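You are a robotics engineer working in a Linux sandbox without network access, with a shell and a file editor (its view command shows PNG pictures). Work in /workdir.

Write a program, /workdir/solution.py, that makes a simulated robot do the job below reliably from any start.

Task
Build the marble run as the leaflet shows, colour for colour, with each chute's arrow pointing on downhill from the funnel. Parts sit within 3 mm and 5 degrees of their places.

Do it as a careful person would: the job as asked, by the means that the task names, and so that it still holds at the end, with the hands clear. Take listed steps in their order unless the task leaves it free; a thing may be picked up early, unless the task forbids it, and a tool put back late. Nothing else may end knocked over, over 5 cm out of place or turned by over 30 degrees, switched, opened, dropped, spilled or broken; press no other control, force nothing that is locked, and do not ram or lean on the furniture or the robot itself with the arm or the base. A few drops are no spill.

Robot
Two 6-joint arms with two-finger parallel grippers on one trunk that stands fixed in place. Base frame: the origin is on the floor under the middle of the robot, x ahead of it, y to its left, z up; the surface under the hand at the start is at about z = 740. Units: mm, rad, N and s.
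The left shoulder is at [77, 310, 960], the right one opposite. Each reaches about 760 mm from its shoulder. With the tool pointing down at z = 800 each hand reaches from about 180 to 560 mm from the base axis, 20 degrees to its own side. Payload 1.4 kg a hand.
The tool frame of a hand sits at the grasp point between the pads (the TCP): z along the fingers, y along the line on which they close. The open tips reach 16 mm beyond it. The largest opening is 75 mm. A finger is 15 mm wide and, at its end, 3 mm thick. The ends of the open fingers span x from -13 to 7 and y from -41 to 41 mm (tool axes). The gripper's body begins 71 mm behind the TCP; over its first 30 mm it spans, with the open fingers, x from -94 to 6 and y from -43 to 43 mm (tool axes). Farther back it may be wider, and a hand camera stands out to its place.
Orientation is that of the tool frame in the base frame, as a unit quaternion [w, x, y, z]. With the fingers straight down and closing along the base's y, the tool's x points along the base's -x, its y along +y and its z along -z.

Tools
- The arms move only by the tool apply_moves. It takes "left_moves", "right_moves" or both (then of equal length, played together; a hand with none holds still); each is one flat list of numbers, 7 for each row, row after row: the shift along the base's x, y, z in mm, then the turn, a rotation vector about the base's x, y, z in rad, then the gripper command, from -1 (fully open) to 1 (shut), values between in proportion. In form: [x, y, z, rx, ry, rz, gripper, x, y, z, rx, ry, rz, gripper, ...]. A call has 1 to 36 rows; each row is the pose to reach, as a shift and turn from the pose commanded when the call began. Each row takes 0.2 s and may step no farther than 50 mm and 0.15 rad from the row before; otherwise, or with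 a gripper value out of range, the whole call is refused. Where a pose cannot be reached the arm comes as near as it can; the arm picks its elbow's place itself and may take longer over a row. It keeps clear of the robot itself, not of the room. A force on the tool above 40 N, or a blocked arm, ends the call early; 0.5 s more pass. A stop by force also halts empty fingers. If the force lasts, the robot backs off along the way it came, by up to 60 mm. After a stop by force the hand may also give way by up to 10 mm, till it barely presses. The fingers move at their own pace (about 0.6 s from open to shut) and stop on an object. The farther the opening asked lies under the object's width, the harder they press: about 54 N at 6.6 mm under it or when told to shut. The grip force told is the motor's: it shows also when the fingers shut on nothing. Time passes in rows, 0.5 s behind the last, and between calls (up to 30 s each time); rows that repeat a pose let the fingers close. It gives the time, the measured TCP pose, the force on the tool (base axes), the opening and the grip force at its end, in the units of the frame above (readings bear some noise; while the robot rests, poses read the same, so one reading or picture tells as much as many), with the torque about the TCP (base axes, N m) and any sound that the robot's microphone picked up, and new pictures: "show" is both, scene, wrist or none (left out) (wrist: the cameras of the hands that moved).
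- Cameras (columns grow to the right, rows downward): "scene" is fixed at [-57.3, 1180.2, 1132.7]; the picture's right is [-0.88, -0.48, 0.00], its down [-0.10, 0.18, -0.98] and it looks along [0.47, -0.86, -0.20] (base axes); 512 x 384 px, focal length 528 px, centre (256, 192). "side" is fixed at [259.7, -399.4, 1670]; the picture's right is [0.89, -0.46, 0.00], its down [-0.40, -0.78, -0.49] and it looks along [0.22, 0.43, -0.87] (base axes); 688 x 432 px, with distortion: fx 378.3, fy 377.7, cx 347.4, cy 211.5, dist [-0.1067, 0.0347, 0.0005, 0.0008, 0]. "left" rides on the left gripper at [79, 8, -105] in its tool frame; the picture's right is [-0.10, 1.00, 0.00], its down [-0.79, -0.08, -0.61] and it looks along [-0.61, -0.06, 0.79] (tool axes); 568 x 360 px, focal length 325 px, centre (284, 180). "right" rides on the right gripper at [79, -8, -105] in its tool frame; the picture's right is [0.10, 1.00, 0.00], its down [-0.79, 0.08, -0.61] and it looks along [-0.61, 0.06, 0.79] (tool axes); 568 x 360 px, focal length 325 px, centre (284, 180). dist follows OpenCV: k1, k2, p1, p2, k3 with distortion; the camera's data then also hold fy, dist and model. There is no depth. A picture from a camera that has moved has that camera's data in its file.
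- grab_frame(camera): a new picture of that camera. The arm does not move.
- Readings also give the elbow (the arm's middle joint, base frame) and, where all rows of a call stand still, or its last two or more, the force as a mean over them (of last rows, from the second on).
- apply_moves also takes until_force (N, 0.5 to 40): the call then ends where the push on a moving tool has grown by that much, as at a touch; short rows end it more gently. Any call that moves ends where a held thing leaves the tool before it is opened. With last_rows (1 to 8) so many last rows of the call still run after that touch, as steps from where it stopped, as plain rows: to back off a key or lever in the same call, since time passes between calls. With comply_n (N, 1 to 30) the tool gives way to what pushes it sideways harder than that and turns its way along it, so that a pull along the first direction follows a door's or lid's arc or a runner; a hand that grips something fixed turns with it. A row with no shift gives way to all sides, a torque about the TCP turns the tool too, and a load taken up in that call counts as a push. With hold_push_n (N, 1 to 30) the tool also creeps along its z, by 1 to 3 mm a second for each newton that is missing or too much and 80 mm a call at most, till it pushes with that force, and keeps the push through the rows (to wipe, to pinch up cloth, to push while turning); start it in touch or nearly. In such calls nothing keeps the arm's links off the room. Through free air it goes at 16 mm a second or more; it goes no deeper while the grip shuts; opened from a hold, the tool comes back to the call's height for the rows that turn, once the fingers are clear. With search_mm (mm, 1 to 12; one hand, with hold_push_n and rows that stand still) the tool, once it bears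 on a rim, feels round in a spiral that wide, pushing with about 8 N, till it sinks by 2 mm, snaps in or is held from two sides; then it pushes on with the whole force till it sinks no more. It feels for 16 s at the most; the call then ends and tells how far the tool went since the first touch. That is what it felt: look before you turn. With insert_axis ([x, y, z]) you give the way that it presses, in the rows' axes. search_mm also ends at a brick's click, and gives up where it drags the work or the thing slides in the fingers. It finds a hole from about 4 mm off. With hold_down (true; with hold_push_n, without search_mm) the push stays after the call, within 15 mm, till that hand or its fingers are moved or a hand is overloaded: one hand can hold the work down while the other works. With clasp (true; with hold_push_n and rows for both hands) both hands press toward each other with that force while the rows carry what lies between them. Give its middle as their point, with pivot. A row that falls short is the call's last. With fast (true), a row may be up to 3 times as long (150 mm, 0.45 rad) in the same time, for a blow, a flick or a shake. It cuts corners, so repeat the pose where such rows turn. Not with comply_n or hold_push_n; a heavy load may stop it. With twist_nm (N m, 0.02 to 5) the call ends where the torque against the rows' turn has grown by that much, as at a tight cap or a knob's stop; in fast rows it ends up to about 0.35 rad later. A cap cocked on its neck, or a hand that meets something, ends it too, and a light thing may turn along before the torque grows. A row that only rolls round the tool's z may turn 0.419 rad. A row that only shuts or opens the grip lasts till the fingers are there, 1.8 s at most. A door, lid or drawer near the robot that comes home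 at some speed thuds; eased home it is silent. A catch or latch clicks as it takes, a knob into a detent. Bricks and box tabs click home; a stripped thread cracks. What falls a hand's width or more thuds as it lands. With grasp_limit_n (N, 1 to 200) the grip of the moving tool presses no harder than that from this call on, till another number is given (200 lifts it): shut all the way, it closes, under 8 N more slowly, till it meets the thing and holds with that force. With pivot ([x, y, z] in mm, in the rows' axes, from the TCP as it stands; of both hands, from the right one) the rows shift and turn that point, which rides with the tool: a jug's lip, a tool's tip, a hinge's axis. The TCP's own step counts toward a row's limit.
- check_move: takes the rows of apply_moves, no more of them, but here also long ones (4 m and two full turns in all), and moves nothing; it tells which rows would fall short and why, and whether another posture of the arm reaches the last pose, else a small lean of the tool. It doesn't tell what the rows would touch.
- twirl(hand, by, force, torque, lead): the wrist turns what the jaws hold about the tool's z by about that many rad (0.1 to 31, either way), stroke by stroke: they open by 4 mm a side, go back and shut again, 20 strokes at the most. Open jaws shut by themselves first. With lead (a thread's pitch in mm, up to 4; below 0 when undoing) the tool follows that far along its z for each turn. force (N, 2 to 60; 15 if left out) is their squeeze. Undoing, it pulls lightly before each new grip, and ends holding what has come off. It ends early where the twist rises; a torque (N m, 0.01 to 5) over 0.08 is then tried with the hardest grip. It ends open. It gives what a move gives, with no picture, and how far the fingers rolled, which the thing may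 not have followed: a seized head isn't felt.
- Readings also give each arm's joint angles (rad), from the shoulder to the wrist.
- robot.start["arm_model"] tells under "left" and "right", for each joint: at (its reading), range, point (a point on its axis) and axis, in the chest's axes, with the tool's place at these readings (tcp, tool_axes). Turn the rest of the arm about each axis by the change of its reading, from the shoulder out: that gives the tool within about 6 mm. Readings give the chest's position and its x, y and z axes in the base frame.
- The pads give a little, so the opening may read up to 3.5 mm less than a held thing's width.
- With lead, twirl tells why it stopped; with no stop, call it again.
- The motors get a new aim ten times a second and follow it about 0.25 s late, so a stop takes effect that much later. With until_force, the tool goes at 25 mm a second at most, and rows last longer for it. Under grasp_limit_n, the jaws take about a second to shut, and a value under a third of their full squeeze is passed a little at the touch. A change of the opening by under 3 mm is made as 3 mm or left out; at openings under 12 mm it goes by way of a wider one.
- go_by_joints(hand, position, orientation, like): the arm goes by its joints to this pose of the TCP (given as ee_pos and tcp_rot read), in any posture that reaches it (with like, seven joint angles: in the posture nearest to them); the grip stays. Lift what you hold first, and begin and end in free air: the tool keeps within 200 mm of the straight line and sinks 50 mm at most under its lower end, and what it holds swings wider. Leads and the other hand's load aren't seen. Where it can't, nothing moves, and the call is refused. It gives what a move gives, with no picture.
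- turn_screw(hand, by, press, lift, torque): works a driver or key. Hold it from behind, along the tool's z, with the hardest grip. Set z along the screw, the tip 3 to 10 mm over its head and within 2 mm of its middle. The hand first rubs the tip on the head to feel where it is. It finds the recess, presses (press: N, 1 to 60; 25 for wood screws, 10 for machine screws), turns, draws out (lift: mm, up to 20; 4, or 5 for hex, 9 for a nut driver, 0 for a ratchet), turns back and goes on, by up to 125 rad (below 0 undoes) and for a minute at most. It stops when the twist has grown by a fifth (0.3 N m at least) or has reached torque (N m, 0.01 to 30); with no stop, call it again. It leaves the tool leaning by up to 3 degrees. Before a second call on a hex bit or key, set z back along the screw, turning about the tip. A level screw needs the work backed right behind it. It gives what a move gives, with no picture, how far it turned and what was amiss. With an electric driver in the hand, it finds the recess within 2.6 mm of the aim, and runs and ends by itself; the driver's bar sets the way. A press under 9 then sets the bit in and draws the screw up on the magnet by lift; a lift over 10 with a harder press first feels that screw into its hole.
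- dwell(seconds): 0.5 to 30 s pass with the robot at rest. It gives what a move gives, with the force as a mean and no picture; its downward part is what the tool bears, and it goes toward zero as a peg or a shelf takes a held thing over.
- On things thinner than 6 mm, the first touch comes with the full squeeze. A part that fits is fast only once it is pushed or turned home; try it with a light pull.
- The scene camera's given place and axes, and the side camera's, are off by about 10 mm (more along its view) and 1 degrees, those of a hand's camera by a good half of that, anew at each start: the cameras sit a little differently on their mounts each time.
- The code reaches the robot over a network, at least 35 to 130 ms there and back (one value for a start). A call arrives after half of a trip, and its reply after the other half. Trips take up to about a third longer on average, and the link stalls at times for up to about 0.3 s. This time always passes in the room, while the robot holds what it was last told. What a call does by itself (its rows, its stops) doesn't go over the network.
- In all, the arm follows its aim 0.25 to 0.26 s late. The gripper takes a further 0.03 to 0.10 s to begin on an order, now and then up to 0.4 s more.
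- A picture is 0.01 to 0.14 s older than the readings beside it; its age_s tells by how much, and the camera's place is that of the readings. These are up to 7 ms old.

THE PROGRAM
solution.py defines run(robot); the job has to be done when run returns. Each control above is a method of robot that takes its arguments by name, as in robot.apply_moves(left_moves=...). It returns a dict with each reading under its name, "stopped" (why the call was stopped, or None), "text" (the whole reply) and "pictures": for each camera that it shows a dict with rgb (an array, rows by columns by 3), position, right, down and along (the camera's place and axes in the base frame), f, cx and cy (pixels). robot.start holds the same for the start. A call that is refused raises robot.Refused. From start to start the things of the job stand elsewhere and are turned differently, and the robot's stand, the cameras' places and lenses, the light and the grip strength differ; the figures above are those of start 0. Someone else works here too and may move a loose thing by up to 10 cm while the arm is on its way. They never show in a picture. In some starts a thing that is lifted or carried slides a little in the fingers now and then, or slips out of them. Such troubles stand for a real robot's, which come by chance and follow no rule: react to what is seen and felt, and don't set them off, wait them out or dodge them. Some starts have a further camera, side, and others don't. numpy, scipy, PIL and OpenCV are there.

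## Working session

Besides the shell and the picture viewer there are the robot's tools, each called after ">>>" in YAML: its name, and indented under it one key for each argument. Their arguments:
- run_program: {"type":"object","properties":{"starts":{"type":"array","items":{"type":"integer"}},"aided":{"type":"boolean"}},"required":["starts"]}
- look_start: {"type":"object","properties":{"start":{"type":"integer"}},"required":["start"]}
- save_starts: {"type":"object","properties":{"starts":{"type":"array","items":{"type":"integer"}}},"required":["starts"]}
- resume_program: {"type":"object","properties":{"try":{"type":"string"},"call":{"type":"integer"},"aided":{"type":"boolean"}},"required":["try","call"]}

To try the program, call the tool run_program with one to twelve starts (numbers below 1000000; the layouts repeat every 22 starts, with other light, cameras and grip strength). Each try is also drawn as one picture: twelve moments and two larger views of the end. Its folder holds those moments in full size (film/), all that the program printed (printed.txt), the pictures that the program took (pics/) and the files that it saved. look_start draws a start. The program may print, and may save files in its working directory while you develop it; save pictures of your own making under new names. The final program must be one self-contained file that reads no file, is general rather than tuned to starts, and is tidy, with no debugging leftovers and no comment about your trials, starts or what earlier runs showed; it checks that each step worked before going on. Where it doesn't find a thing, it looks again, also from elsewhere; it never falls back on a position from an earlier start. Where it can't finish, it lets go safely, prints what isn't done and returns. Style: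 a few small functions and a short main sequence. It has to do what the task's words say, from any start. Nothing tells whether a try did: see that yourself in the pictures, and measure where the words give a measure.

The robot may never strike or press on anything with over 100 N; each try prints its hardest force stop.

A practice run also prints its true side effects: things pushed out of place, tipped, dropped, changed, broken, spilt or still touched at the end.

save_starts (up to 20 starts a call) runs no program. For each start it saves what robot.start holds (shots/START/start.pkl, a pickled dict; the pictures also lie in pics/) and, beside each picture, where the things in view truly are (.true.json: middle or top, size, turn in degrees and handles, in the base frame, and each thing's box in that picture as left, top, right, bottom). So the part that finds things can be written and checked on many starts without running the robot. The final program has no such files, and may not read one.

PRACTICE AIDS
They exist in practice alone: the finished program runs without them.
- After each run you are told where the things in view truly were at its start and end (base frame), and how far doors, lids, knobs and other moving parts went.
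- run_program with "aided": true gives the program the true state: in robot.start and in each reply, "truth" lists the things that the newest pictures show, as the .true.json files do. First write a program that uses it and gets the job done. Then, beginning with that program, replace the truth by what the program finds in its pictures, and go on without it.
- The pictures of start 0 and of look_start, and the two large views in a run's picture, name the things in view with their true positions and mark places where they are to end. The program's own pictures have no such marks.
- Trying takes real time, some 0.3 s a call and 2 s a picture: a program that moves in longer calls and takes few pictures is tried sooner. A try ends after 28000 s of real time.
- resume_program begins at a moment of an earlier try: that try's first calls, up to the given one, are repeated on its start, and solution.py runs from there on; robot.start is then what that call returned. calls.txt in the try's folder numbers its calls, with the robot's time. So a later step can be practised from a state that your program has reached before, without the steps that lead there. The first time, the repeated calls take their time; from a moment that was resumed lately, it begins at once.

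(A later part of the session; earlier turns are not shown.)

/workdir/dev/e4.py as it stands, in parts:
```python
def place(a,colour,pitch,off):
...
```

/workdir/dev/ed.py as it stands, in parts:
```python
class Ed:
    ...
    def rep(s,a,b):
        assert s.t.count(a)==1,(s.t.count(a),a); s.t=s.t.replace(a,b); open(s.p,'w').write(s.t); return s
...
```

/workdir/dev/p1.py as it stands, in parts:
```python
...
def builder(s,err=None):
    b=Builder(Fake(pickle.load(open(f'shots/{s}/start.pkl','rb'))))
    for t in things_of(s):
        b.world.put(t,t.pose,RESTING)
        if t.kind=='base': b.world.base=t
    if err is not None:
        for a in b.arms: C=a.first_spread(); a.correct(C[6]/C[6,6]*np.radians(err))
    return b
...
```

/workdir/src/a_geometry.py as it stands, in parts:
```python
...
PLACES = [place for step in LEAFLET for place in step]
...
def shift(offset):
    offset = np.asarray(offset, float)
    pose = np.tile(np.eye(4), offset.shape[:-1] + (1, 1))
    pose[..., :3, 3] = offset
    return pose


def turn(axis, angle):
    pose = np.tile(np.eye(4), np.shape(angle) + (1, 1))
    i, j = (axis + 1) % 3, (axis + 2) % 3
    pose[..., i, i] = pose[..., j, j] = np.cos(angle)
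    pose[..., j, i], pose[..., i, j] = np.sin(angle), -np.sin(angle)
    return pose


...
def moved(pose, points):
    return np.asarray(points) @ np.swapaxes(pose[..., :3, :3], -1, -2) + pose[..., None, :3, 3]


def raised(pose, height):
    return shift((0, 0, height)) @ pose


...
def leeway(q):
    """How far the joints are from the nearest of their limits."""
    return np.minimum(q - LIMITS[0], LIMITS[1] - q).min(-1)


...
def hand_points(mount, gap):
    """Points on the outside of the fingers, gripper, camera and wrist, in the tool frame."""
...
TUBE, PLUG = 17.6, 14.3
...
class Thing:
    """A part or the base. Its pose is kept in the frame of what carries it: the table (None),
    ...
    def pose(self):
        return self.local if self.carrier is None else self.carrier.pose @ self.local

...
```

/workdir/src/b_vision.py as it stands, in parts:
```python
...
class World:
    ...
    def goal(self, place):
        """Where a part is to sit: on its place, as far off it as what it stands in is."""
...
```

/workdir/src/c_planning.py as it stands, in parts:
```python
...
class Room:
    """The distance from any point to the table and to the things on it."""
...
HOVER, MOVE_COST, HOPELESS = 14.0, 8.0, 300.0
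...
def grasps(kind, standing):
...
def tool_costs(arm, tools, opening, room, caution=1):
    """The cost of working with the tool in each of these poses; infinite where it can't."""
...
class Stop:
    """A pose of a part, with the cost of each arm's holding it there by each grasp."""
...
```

```bash
cd /workdir; export OPENBLAS_NUM_THREADS=1; cat dev/vs.py | head -70; time python dev/vs.py -v runs/022* | cut -c1-200 | tail -100
```

```text
"""vs.py [-v] runs...: insertion errors (range, side, height, yaw) in open-loop replay, two processes."""
import sys; sys.path.insert(0,'dev')
from vr import *
from multiprocessing import Pool
def one(src):
    N=[]; w,v,S=replay(src,say=lambda *a:N.append(' '.join(map(str,a)))); G={}
    for r in S['ins']: G.setdefault(r[:3],[]).append(r[3:])
    return src,[(k,g[0][0],np.mean(g,0)[1:]) for k,g in G.items()],N,len(w.things),sum(t.place is not None for t in w.things)
if __name__=='__main__':
    V='-v' in sys.argv; Nn='-n' in sys.argv; R=Pool(2).map(one,[a for a in sys.argv[1:] if a[0]!='-'],1); A=[]
    for src,rows,N,nt,ns in R:
        if V:
            print(src[5:],nt,ns,len(N))
            for h in 'lr': print('  ',h,' '.join('%s%d/p%d:%.1f,%.1f,%.1f%s'%(k[2][:2],n,e[4],*e[:3],',y%.1f'%e[3] if k[2]=='chute' else '') for k,n,e in rows if k[1]==h))
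        if Nn: print('%s %d %d'%(src[5:],nt,ns),*[x[:110] for i,x in enumerate(N) if not i or x.split()[2:5]!=N[i-1].split()[2:5]][:12],sep='\n   ' if N else ' ')
        A+=[(k[2],*e) for k,n,e in rows]
    np.set_printoptions(precision=2)
    for kind in SHAPES:
        E=np.array([a[1:5] for a in A if a[0]==kind])
        if len(E): print(kind,len(E),'mean',E.mean(0),'rms',np.sqrt((E**2).mean(0)),'max',abs(E).max(0))
    print('notes',sum(len(r[2]) for r in R))
022_start3 15 14 15
   l co10/p58:1.1,-0.8,-0.6 co18/p43:-1.2,0.2,0.6 co45/p31:-1.5,0.1,-0.3 co56/p44:1.7,-0.1,-0.7 co65/p37:2.0,-0.2,-1.8 co91/p38:0.2,-0.1,-0.0 ch109/p45:1.4,1.1,-0.8,y-1.7 tu125/p54:3.1,0.3,-0.5 tu135/
   r co35/p27:-0.7,-0.3,-1.4 ch82/p29:-0.1,-0.5,-0.4,y-0.3 ch101/p36:-0.3,-1.4,-0.2,y0.9 tu145/p46:-2.6,0.2,1.6
022_start5 15 9 8
   l co43/p49:-1.1,0.3,0.1 co82/p30:-1.4,0.6,-0.5 co101/p53:0.4,-0.7,0.2 co126/p57:2.4,-0.4,-0.9
   r co11/p48:-3.4,-0.4,2.0 co60/p51:-1.2,-0.5,-0.3 co74/p37:-1.3,-0.1,-0.3 co93/p55:0.8,-0.1,-0.0 ch115/p33:2.4,-0.3,-0.9,y0.1 ch137/p36:-1.0,-0.1,0.5,y0.1
022_start6 15 14 6
   l co9/p50:-0.6,-0.1,-0.9 co46/p30:-0.4,0.0,-0.3 co65/p53:1.2,-0.1,0.0 co74/p51:1.0,-0.3,-1.0 co107/p53:0.9,0.0,0.3 tu152/p30:0.8,-0.0,-0.2 tu161/p38:0.9,-0.4,0.3 fu168/p60:0.3,0.7,2.8
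   r co18/p45:-0.9,-0.0,-0.3 co38/p38:-1.2,0.4,-1.1 ch117/p37:-0.2,-0.3,-0.0,y-0.7 ch134/p54:0.3,-0.9,0.0,y0.6 tu144/p58:-0.8,0.1,0.2
022_start7 15 14 12
   l co9/p30:-0.3,-0.2,-1.2 co18/p34:-3.9,-0.3,1.5 co43/p30:-1.0,0.1,-0.5 co52/p37:0.4,-0.2,-0.1 co61/p37:0.3,0.9,-0.3 ch103/p44:3.7,-1.8,-1.9,y-0.8 ch135/p45:0.4,-1.6,-1.3,y1.5 tu168/p30:-0.2,-0.9,0.
   r co30/p30:-1.8,-0.3,-0.2 ch77/p25:1.1,-0.4,-0.4,y0.3 co86/p61:-0.3,-0.5,0.0 ch94/p27:-0.6,-0.0,-0.2,y-1.1 tu145/p56:-3.8,-1.2,1.6 tu176/p37:0.9,-0.3,0.5
column 29 mean [-0.34 -0.11 -0.27  0.  ] rms [1.48 0.38 0.8  0.  ] max [3.94 0.94 1.98 0.  ]
turret 9 mean [-0.03 -0.24  0.42  0.  ] rms [1.98 0.53 0.82 0.  ] max [3.77 1.18 1.63 0.  ]
funnel 3 mean [ 1.97  0.39 -0.32  0.  ] rms [2.35 0.66 2.24 0.  ] max [3.33 0.87 2.81 0.  ]
chute 11 mean [ 0.64 -0.56 -0.52 -0.1 ] rms [1.49 0.98 0.82 0.89] max [3.72 1.84 1.91 1.67]
notes 41
real	1m39.286s
user	2m49.060s
sys	0m1.454s
```

```bash
cd /workdir; export OPENBLAS_NUM_THREADS=1; cat > dev/p2.py <<'EOF'
"""margins at the hard places, by layout and wrist error"""
import sys; sys.path.insert(0,'dev')
from p1 import *
def best(b,place,dx=0):
    w=b.world; kind=place.kind; ways=grasps(kind,True)
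    things=[w.base]+[Thing(*p[:2],w.goal(p)) for p in PLACES[:PLACES.index(place)]]
    room=Room(things); out=[]
    table=Stop(kind,shift((480,200,740)),ways,b.arms[:1],Room([]),None,24) if kind!='chute' else None
    low=moved(ways.tools,hand_points(b.arms[0].mount,54))[...,Z].min(-1)>2.4
    yaws=np.zeros(1) if kind=='chute' else np.arange(72)*np.pi/36
    T=(w.goal(place)@turn(Z,yaws))[:,None]@ways.tools[low]
    for a in b.arms:
        c=tool_costs(a,T,ways.hold.opening,room); m=np.minimum(a.leeway(T),a.leeway(raised(T,HOVER)))
        out.append(np.where(np.isfinite(c),m,0).max())
    return max(out)
for s in map(int,sys.argv[1:]):
    row=[]
    for err in (-5,0,5):
        b=builder(s,err)
        row.append(' '.join('%.2f'%best(b,p) for p in (PLACES[0],PLACES[1],PLACES[7],PLACES[9],PLACES[10],PLACES[13])))
    print(s,b.world.base.pose[:2,3],' | '.join(row),flush=True)
EOF
python dev/p2.py 9 6 13 14 2 17 18 1 5 21 0 15
```

```text
9 [631.  60.] 0.50 0.34 0.45 0.00 0.00 0.29 | 1.01 0.89 1.02 0.42 0.00 0.80 | 1.00 0.89 1.02 0.42 0.00 0.80
6 [626.  50.] 0.42 0.53 0.37 0.00 0.00 0.19 | 0.96 1.00 0.93 0.44 0.46 0.69 | 0.96 1.00 0.93 0.44 0.46 0.69
13 [619.  19.] 0.60 0.41 0.55 0.07 0.00 0.40 | 1.06 0.95 1.11 0.58 0.20 0.90 | 1.05 0.94 1.10 0.58 0.20 0.90
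14 [612.  59.] 0.76 0.36 0.72 0.34 0.00 0.59 | 1.15 0.92 1.23 0.85 0.13 1.10 | 1.14 0.92 1.19 0.85 0.13 1.10
2 [609.  53.] 0.54 0.62 0.49 0.11 0.14 0.33 | 1.02 1.05 1.05 0.61 0.61 0.83 | 1.02 1.04 1.05 0.61 0.61 0.83
17 [609.  50.] 0.54 0.62 0.49 0.10 0.13 0.33 | 1.02 1.05 1.05 0.60 0.61 0.83 | 1.02 1.04 1.05 0.60 0.61 0.83
18 [604.  16.] 0.66 0.54 0.61 0.17 0.00 0.47 | 1.08 1.01 1.17 0.67 0.49 0.97 | 1.07 1.00 1.13 0.67 0.49 0.97
1 [603.  48.] 0.54 0.69 0.49 0.24 0.25 0.33 | 1.02 1.09 1.05 0.73 0.73 0.83 | 1.02 1.09 1.05 0.73 0.73 0.83
5 [592.  -7.] 0.62 0.70 0.58 0.24 0.28 0.43 | 1.06 1.11 1.13 0.75 0.78 0.92 | 1.06 1.10 1.10 0.75 0.78 0.92
21 [586. -17.] 0.72 0.68 0.68 0.26 0.24 0.54 | 1.11 1.09 1.20 0.75 0.73 1.03 | 1.11 1.09 1.14 0.75 0.73 1.03
0 [574.  42.] 0.79 0.71 0.76 0.38 0.28 0.63 | 1.16 1.10 1.25 0.88 0.76 1.13 | 1.15 1.10 1.20 0.88 0.76 1.13
15 [ 531. -100.] 0.94 0.95 0.96 0.69 0.71 0.84 | 1.25 1.29 1.32 1.21 1.22 1.31 | 1.24 1.25 1.26 1.21 1.22 1.26
```

```bash
cd /workdir; rm -rf src_v3; cp -r src src_v3; cat dev/ed.py; cat > tmp/e1.py <<'EOF'
import sys; sys.path.insert(0,'dev')
from ed import Ed
a=Ed('a_geometry')
a.rep('TUBE, PLUG = 17.6, 14.3','TUBE, PLUG, SOCKET = 17.6, 14.3, 17.45')
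a.rep('([(22.3, 3.4), (TUBE, 7.5)], [(TUBE, 7.5), (TUBE, 29.8)])','([(22.3, 3.4), (SOCKET, 7.5)], [(SOCKET, 7.5), (SOCKET, 29.8)])')
EOF
python tmp/e1.py; export OPENBLAS_NUM_THREADS=1; python dev/vs.py -v runs/022* | cut -c1-260 | tail -17
```

```text
class Ed:
    def __init__(s,name): s.p='/workdir/'+(name if '/' in name else 'src/'+name+'.py'); s.t=open(s.p).read()
    def rep(s,a,b):
        assert s.t.count(a)==1,(s.t.count(a),a); s.t=s.t.replace(a,b); open(s.p,'w').write(s.t); return s
    def cut(s,a,z,b):
        assert s.t.count(a)==1,(s.t.count(a),a); i=s.t.index(a); j=s.t.index(z,i+1); s.t=s.t[:i]+b+s.t[j:]; open(s.p,'w').write(s.t); return s
022_start3 15 14 7
   l co10/p58:1.2,-1.1,-0.8 co18/p43:-1.2,0.1,0.4 co45/p31:-1.5,0.2,-0.3 co56/p44:1.6,-0.1,-0.6 co65/p37:-1.2,-0.2,0.2 co91/p38:0.5,-0.1,-0.3 ch109/p45:1.4,1.1,-0.8,y-1.8 tu125/p54:3.1,0.2,-0.5 tu135/p30:1.3,0.1,-0.1 fu157/p47:3.4,0.9,-1.9
   r co35/p27:-1.2,-0.4,-1.5 ch82/p29:-0.1,-0.5,-0.4,y-0.3 ch101/p36:-0.3,-1.4,-0.3,y0.9 tu145/p46:-2.7,0.2,1.7
022_start5 15 9 6
   l co43/p49:-1.6,0.1,0.1 co82/p30:-1.4,0.6,-0.6 co101/p53:0.5,-0.7,0.1 co126/p57:2.5,-0.4,-1.0
   r co11/p48:-2.8,-0.5,1.8 co60/p51:-0.3,-0.5,-0.7 co74/p37:-1.7,-0.2,-0.1 co93/p55:-0.4,-0.2,-0.0 ch115/p33:2.5,-0.3,-0.9,y0.2 ch137/p36:-1.0,-0.1,0.4,y0.1
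022_start6 15 14 5
   l co9/p50:-0.4,-0.1,-1.0 co46/p30:-0.3,0.0,-0.4 co65/p53:1.2,-0.1,-0.0 co74/p51:1.1,-0.3,-1.0 co107/p53:0.8,0.0,0.4 tu152/p30:0.7,-0.1,-0.2 tu161/p38:0.7,-0.4,0.3 fu168/p60:0.1,0.6,2.7
   r co18/p45:-1.0,-0.1,-0.4 co38/p38:-1.8,0.3,-1.8 ch92/p35:0.4,-0.3,-0.8,y-0.8 ch117/p37:0.4,-0.1,-0.4,y-1.1 ch134/p54:0.3,-0.9,0.0,y0.6 tu144/p58:-0.8,0.1,0.2
022_start7 15 14 12
   l co9/p30:-0.5,-0.2,-1.1 co18/p34:-3.6,-0.3,1.4 co43/p30:-1.0,0.1,-0.5 co52/p37:0.3,-0.2,-0.0 co61/p37:0.3,0.9,-0.3 ch103/p44:3.8,-1.8,-1.9,y-0.8 ch135/p45:2.1,-1.9,-2.1,y0.7 tu168/p30:-0.2,-0.9,0.6 fu185/p47:2.4,-0.4,-1.7
   r co30/p30:-1.7,-0.4,-0.2 ch77/p25:0.9,-0.4,-0.4,y0.3 co86/p61:0.6,-0.3,-0.2 ch94/p27:-0.6,-0.0,-0.2,y-1.1 tu145/p56:-4.0,-1.2,1.6 tu176/p37:0.8,-0.3,0.5
column 29 mean [-0.44 -0.14 -0.29  0.  ] rms [1.42 0.4  0.78 0.  ] max [3.64 1.12 1.8  0.  ]
turret 9 mean [-0.12 -0.25  0.46  0.  ] rms [2.02 0.55 0.85 0.  ] max [4.04 1.2  1.69 0.  ]
funnel 3 mean [ 1.97  0.37 -0.29  0.  ] rms [2.42 0.66 2.16 0.  ] max [3.43 0.9  2.74 0.  ]
chute 12 mean [ 0.81 -0.56 -0.65 -0.27] rms [1.57 0.99 0.96 0.85] max [3.76 1.95 2.11 1.77]
notes 30
```

```bash
cd /workdir; diff -r src src_v3; ls dev; cat dev/vr.py | head -80
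```

```text
diff -r src/a_geometry.py src_v3/a_geometry.py
208c208
< TUBE, PLUG, SOCKET = 17.6, 14.3, 17.45
---
> TUBE, PLUG = 17.6, 14.3
261c261
<                for profile in ([(22.3, 3.4), (SOCKET, 7.5)], [(SOCKET, 7.5), (SOCKET, 29.8)])]
---
>                for profile in ([(22.3, 3.4), (TUBE, 7.5)], [(TUBE, 7.5), (TUBE, 29.8)])]
an3.py
c1.py
c2.py
c3.py
c4.py
cls.py
cls2.py
cls3.py
cls4.py
d1.py
e1.py
e2.py
e3.py
e4.py
e5.py
e6.py
e7.py
e8.py
ed.py
explib.py
f1.py
f2.py
f3.py
f4.py
g1.py
g2.py
g3.py
g4.py
h1.py
k1.py
k2.py
kin.py
lab.py
lay.py
lib1.py
m1.py
m2.py
m3.py
m4.py
m5.py
mk.sh
mont.py
ov.py
p1.py
p2.py
plot.py
px.py
replay.py
st.py
sw.py
sw2.py
t1.py
t2.py
t3.py
top.py
tr.py
tt.py
v1.py
v2.py
v3.py
vis0.py
vr.py
vs.py
wrap.py
x1.py
x2.py
x3.py
z1.py
"""vr.py [-v] runs...: open-loop replay of the logged pictures through the present vision; tells what is at odds with the truth."""
import sys,glob,pickle,os; sys.path.insert(0,'dev')
OFFLINE=True; IMS={}
for f in sorted(glob.glob(os.environ.get('SRC','src')+'/*.py')): exec(compile(open(f).read(),f,'exec'))
exec(os.environ.get('SET',''))
np.set_printoptions(precision=1,suppress=True,linewidth=220)
exec(''.join(l for l in open('dev/wrap.py').read().split('def overlay')[1].split('def truth_of')[0].join(['def overlay',''])))
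class Fake:
    def __init__(s,st): s.start=st
def centre(t): return moved(t.pose,[(0,0,{'base':15,'turret':28,'funnel':28}.get(t.kind,29))])[0]
def replay(src,stop=1e9,keep=(),say=print):
    L=pickle.load(open(src+'/log.pkl','rb')); E=pickle.load(open(src+'/events.pkl','rb'))
    arms={h:Arm(Fake(L[0][2]),h) for h in SIDES}; w=World(list(arms.values())); B=None; S=dict(ins=[],held=[],loose=[],bad=0,looks=0,sup=[]); v=None; known={}
    for e in E:
        c,a=e[1],arms[e[2]]; o=L[c][2]; a.read(o); load=next((t for t in w.things if t.carrier is a),None)
        if e[0]=='take':
            if load: w.forget(load)
            S['takes']=S.get('takes',0)+1; col,kind=e[3].split(); P=[t for t in w.parts(col,kind) if norm(t.pose[:3,3]-e[4][:3,3])<30]
            if not P: say(w.pictures,'TAKE of unknown',e[3]); t=Thing(col,kind,e[4]); w.put(t,e[4],ANYHOW); P=[t]
            t=min(P,key=lambda t:norm(t.pose[:3,3]-e[4][:3,3])); g=moved(inverse(t.pose)@a.pose,[TIP+8*INWARD])[0]
            line=moved(inverse(t.pose)@e[4],[(*e[5],0)])[0]; w.take(t,a,HOLDS[kind],(*line[:2],g[2])); continue
        if e[0]=='let_go':
            if load: w.let_go(load,e[3] and Place(*e[3]))
            continue
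        if e[0]=='forget':
            if load: w.forget(load)
            continue
        a.mount=e[3]
        if load is not None:
            if isinstance(e[4],bool): load.rim=next((w.goal(p)[2,3]+10 for p in w.empty_places(load.colour,load.kind) if norm((w.goal(p)-load.pose)[:3,3])<25),740)
            else: load.rim=e[4]
        before={t:(t.pose.copy(),brief(t),t.place,centre(t)) for t in w.things}; v=View(a,cv2.imdecode(o['pictures'][a.side]['rgb'],1)); w.update(v); S['looks']+=1; n=w.pictures
        if n in keep: IMS[n]=overlay(v,w.things,'')
        T=o.get('truth'); 
        if T and w.base is not None:
            b=[u for u in T if 'base' in u['name']]
            if b: B=shift((*b[0]['centre'][:2],740))@turn(Z,np.radians(b[0]['yaw']))
            M=B@inverse(w.base.pose); v.draw(w.things)
            def true(t,p): 
                U=[(norm(u['centre']-moved(M,[p])[0]),u) for u in T if u['name']==str(t)]; return min(U,key=lambda x:x[0],default=(999,None))
            notes=[]
            if load is not None and load in w.things:
                for pl in w.empty_places(load.colour,load.kind):
                    G=w.goal(pl); off=load.pose[:3,3]-G[:3,3]; d,u=true(load,centre(load))
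                    if norm(off[:2])<8 and 11<off[2]<24 and u:
                        tg=B@seat(pl); F=moved(tg,FEET[pl.kind]); tops=[]
                        for x in T:
                            k=x['name'].split()[-1]
                            if k in('column','chute'): tops+=list(moved(shift(x['centre'])@turn(Z,np.radians(x['yaw'])),FEET[k]+(0,0,19)))
                        F=np.array([next((p for p in tops if norm(p-f)<6),f) for f in F]); h=28 if load.kind in('turret','funnel') else 29
                        err=centre(load)-G[:3,3]-(np.array(u['centre'])-F.mean(0)); r=unit((centre(load)-v.camera[:3,3])*(1,1,0))
                        yaw=(np.degrees(np.arctan2(*(inverse(G)@load.pose)[[1,0],0]))-(u['yaw']-np.degrees(np.arctan2(*(F[-1]-F[0])[[1,0]])))+180)%360-180 if load.kind=='chute' else 0
                        S['ins'].append((S.get('takes',0),a.side[0],load.kind,n,err@r,np.cross(r,err)[2],err[2],yaw,np.degrees(np.arccos(-a.pose[2,2])),np.degrees(np.arccos(min(1,load.pose[2,2])))-u['tilt']))
            for t in w.things:
                if t is w.base: continue
                d,u=true(t,centre(t)); tilt=np.degrees(np.arccos(min(1,t.pose[2,2]))); m=v.match(t)
                if t not in before and (d>22 or abs(u['tilt']-tilt)>12): notes.append('FALSE +%s d%.0f'%(brief(t),d))
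                elif t in before and before[t][2] and not t.place and u and u['tilt']<2: notes.append('UNSEATED '+brief(t))
                elif t.carrier is a and u:
                    err=moved(M,[centre(t)])[0]-u['centre']; S['held'].append(np.r_[err,tilt-u['tilt']]); S['sup'].append(m.support)
                    if abs(err[2])>2.5 or abs(tilt-u['tilt'])>3: notes.append('held %s err %s tilt %.0f/%d'%(t,err,tilt,u['tilt']))
                elif t.carrier is None and t.seen==n and u:
                    if u['tilt']<2 and (tilt>3.5 or abs(centre(t)[2]-u['centre'][2])>2.8): notes.append('askew '+brief(t))
                    if t.kind=='chute' and abs((np.degrees(np.arctan2(*(M@t.pose)[[1,0],0]))-u['yaw']+180)%360-180)>20: notes.append('ARROW %s %.0f'%(t,t.arrow))
                if t.carrier is None and u and u['tilt']<2 and t.seen==n and u['centre'][2]>780 and d<4: notes.append('not adopted '+brief(t))
            for t,bf in before.items():
                if t not in w.things and true(t,bf[3])[0]<14: notes.append('FALSE -'+bf[1])
                elif t not in w.things and say is not print: pass
            if notes: S['bad']+=1; say(n,a.side[0],*notes)
        if n>=stop: break
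    return w,v,S
if __name__=='__main__':
    for src in sys.argv[1:]:
        print('==',src); w,v,S=replay(src); H=np.array(S['held']+[np.zeros(4)])
        print('looks',S['looks'],'bad',S['bad'],'held mean',H.mean(0),'sd',H.std(0),'support',np.quantile(S['sup']+[1],(.02,.1,.5))*100,'things',len(w.things),'seated',sum(t.place is not None for t in w.things))
```

```bash
cd /workdir; cp src_v3/a_geometry.py src/; cat dev/tr.py; python dev/tr.py runs/022_start6 "green column" green 128 175 | grep -v '^$' | cut -c1-170 | head -50; awk '/PLAN.*call 117 /,/CARRIED/' runs/022_start6/ev.txt | sed -n '18,52p' | cut -c1-130
```

```text
"""tr.py run name socket calls...: true place of a part against a socket of the base."""
import sys,pickle,numpy as np
np.set_printoptions(precision=1,suppress=True,linewidth=200)
L=pickle.load(open(sys.argv[1]+'/log.pkl','rb')); name=sys.argv[2]; S={"red": (-55, 55), "blue": (55, 55), "yellow": (55, -55), "green": (-55, -55)}[sys.argv[3]]
for c in range(int(sys.argv[4]),int(sys.argv[5])):
    n,k,o=L[c]
    if not o.get('pictures'): continue
    T=o.get('truth',[]); b=[t for t in T if 'base' in t['name']]
    if not b: print(c,'no base'); continue
    b=b[0]; y=np.radians(b['yaw']); R=np.array([[np.cos(y),-np.sin(y)],[np.sin(y),np.cos(y)]]); s=np.r_[b['centre'][:2]+R@S,740+49]
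    u=min([t for t in T if t['name']==name],key=lambda t:np.linalg.norm(t['centre']-s),default=None)
    print(c,'base',b['centre'],b['yaw'],u and (np.array(u['centre'])-s,u['tilt']),o['left_wrist_force'],o['right_wrist_force'])
print(u)
128 base [629.0, 51.0, 755.0] -111.0 (array([-0.4, -2.1, 34. ]), 0) [-1.0, -0.1, 2.9] [2.9, -0.3, 0.1]
130 base [629.0, 51.0, 755.0] -111.0 (array([ 0.6, -2.1, 18. ]), 0) [0.7, 0.0, 1.7] [1.5, -1.0, 1.1]
134 base [629.0, 51.0, 755.0] -111.0 (array([ 2.6, -0.1, 19. ]), 2) [0.1, 0.0, -0.3] [1.8, -0.7, -0.2]
139 base [629.0, 51.0, 755.0] -111.0 (array([ 2.6, -2.1, 19. ]), 1) [0.1, 0.0, -1.4] [1.7, -0.6, 0.1]
142 base [629.0, 51.0, 755.0] -111.0 (array([ 0.6, -1.1,  8. ]), 1) [-0.4, 0.7, 4.7] [1.3, -0.8, 0.5]
145 base [629.0, 51.0, 755.0] -110.0 (array([ 4.9, -2.5, 18. ]), 0) [4.9, -1.5, 0.6] [1.6, 0.2, 0.5]
150 base [629.0, 51.0, 755.0] -110.0 (array([ 4.9, -1.5, 19. ]), 1) [-2.8, 0.2, -0.1] [1.4, 0.2, 0.7]
155 base [629.0, 51.0, 755.0] -110.0 (array([ 2.9, -1.5, 18. ]), 0) [-1.3, 1.1, 0.2] [2.0, -1.3, -0.1]
158 base [629.0, 51.0, 755.0] -110.0 (array([ 1.9, -1.5,  8. ]), 1) [2.5, -0.6, 4.7] [1.5, -0.7, -0.1]
161 base [629.0, 51.0, 755.0] -110.0 (array([ 4.9, -1.5, 14. ]), 0) [2.7, -1.0, 0.2] [1.1, -1.7, 0.0]
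165 base [629.0, 51.0, 755.0] -110.0 (array([ 2.9, -0.5, 13. ]), 0) [0.9, -0.7, -0.3] [1.3, -1.0, 0.6]
168 base [629.0, 51.0, 755.0] -110.0 (array([ 5.9, -1.5, 10. ]), 1) [6.4, -1.7, 6.0] [1.4, -0.3, -0.5]
171 base [629.0, 51.0, 755.0] -110.0 (array([-0.1,  0.5, 15. ]), 0) [7.8, -2.4, -1.5] [1.2, -1.2, -0.2]
174 base [629.0, 51.0, 755.0] -110.0 (array([ 0.9, -0.5,  1. ]), 1) [-7.3, 1.8, 1.3] [0.6, 0.0, 0.2]
{'name': 'green column', 'centre': [597.0, 121.0, 790.0], 'size': [35.0, 35.0, 58.0], 'yaw': -78.0, 'tilt': 1, 'foot_top_z': [761.0, 819.0]}
  look 47 (call 134) l 0.3s corr [ 0.4  2.2 -0.7] 0.2deg held s0.95 chg 0.2mm 0.1deg viserr [-0.2 -0.4 -0.6]
    move 2 rows [-0.4 -1.  -0. ] err [-0.6  0.2 -0.4] bend 0.95
    move 2 rows [ 1.  -0.6  0.4] err [0.9 0.1 0.5] bend 0.95
    move 2 rows [-1.2  0.1 -0.4] err [-1.1  0.6 -0.4] bend 0.95
    move 2 rows [ 1.4 -0.4  0.5] err [ 1.2 -0.1  0.1] bend 0.95
  look 48 (call 139) l 0.3s corr [-0.4 -0.6  0. ] 0.1deg held s0.94 chg 0.1mm 0.1deg viserr [-0.7 -0.1 -0.2]
   homed 0.8 [-0.6  0.3  0.4 -0.2  0.2  0. ]
    move 5 rows [ -3.3   1.1 -12.6] err [ 0.2 -0.2  1.1] bend 0.96
    move 3 rows [ 0.2  0.5 -8.8] err [ 0.2 -0.2  8.1] bend 0.96
  look 49 (call 142) l 0.3s corr [ 0.6 -0.2  1.2] 0.1deg held s0.87 chg 0.1mm 0.1deg viserr [-0.4 -0.3 -0.2]
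    move 3 rows [ 0.  0. 16.] err [-1.6  1.  -2.7] bend 0.93
    move 2 rows [ 2.6 -0.9 -4.2] err [ 2.6 -0.9  1.8] bend 0.94
  look 50 (call 145) l 0.3s corr [-0.6 -1.  -1.2] 0.2deg held s0.92 chg 0.1mm 0.1deg viserr [ 0.2 -1.1 -0.6]
    move 2 rows [-2.1  1.3 -0.9] err [-3.   0.3 -1.2] bend 0.95
    move 2 rows [ 2.8 -0.4  1. ] err [ 3.1 -0.5  2.7] bend 0.94
    move 2 rows [-2.5  0.5 -0.9] err [-1.9  0.6 -0.6] bend 0.94
    move 2 rows [ 2.  -0.6  0.8] err [ 1.1 -0.4  0.4] bend 0.94
  look 51 (call 150) l 0.2s corr [ 0.3  0.5 -0.2] 0.1deg held s0.93 chg 0.1mm 0.0deg viserr [-0.  -1.3 -0.5]
    move 2 rows [-1.5  0.2 -0.5] err [-1.9  1.2 -1.2] bend 0.94
    move 2 rows [ 1.8 -1.   0.7] err [ 0.3  1.  -0.1] bend 0.94
    move 2 rows [-0.3 -0.7 -0. ] err [-0.9 -0.3  0.3] bend 0.94
    move 2 rows [ 1.2 -0.1  0.4] err [-0.1 -0.4  0.1] bend 0.94
  look 52 (call 155) l 0.3s corr [-0.  -0.3  0. ] 0.1deg held s0.93 chg 0.0mm 0.1deg viserr [ 0.1 -0.6  0.2]
   homed 0.7 [ 0.1  0.6  0.1 -0.2  0.2  0. ]
    move 5 rows [ -3.2   1.  -12.1] err [ 1.1 -0.5  1.7] bend 0.94
    move 3 rows [-0.4  0.9 -9.3] err [ 0.9 -0.6  8.1] bend 0.94
  look 53 (call 158) l 0.3s corr [0.3 0.  1.3] 0.1deg held s0.89 chg 0.1mm 0.1deg viserr [-0.2 -1.3 -0.1]
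    move 3 rows [ 0. -0. 16.] err [-2.3  2.  -3.1] bend 0.92
    move 2 rows [ 5.4 -2.4 -3.8] err [ 0.4 -0.2 -1.8] bend 0.95
  look 54 (call 161) l 0.3s corr [-0.2 -0.2 -1.3] 0.1deg held s0.93 chg 0.1mm 0.1deg viserr [ 0.1 -0.7 -0.4]
    move 2 rows [-1.2  0.4 -0.5] err [-1.9  1.  -0.6] bend 0.95
    move 2 rows [ 2.  -0.9  0.8] err [ 1.1 -0.8  0.3] bend 0.95
    move 2 rows [-1.2  0.6 -0.5] err [-0.7  0.1 -0.4] bend 0.95
  look 55 (call 165) l 0.3s corr [ 0.2  0.2 -0. ] 0.1deg held s0.89 chg 0.1mm 0.1deg viserr [ 0.3 -0.4 -0.2]
   homed 0.5 [ 0.4 -0.3 -0.2 -0.  -0.   0. ]
```

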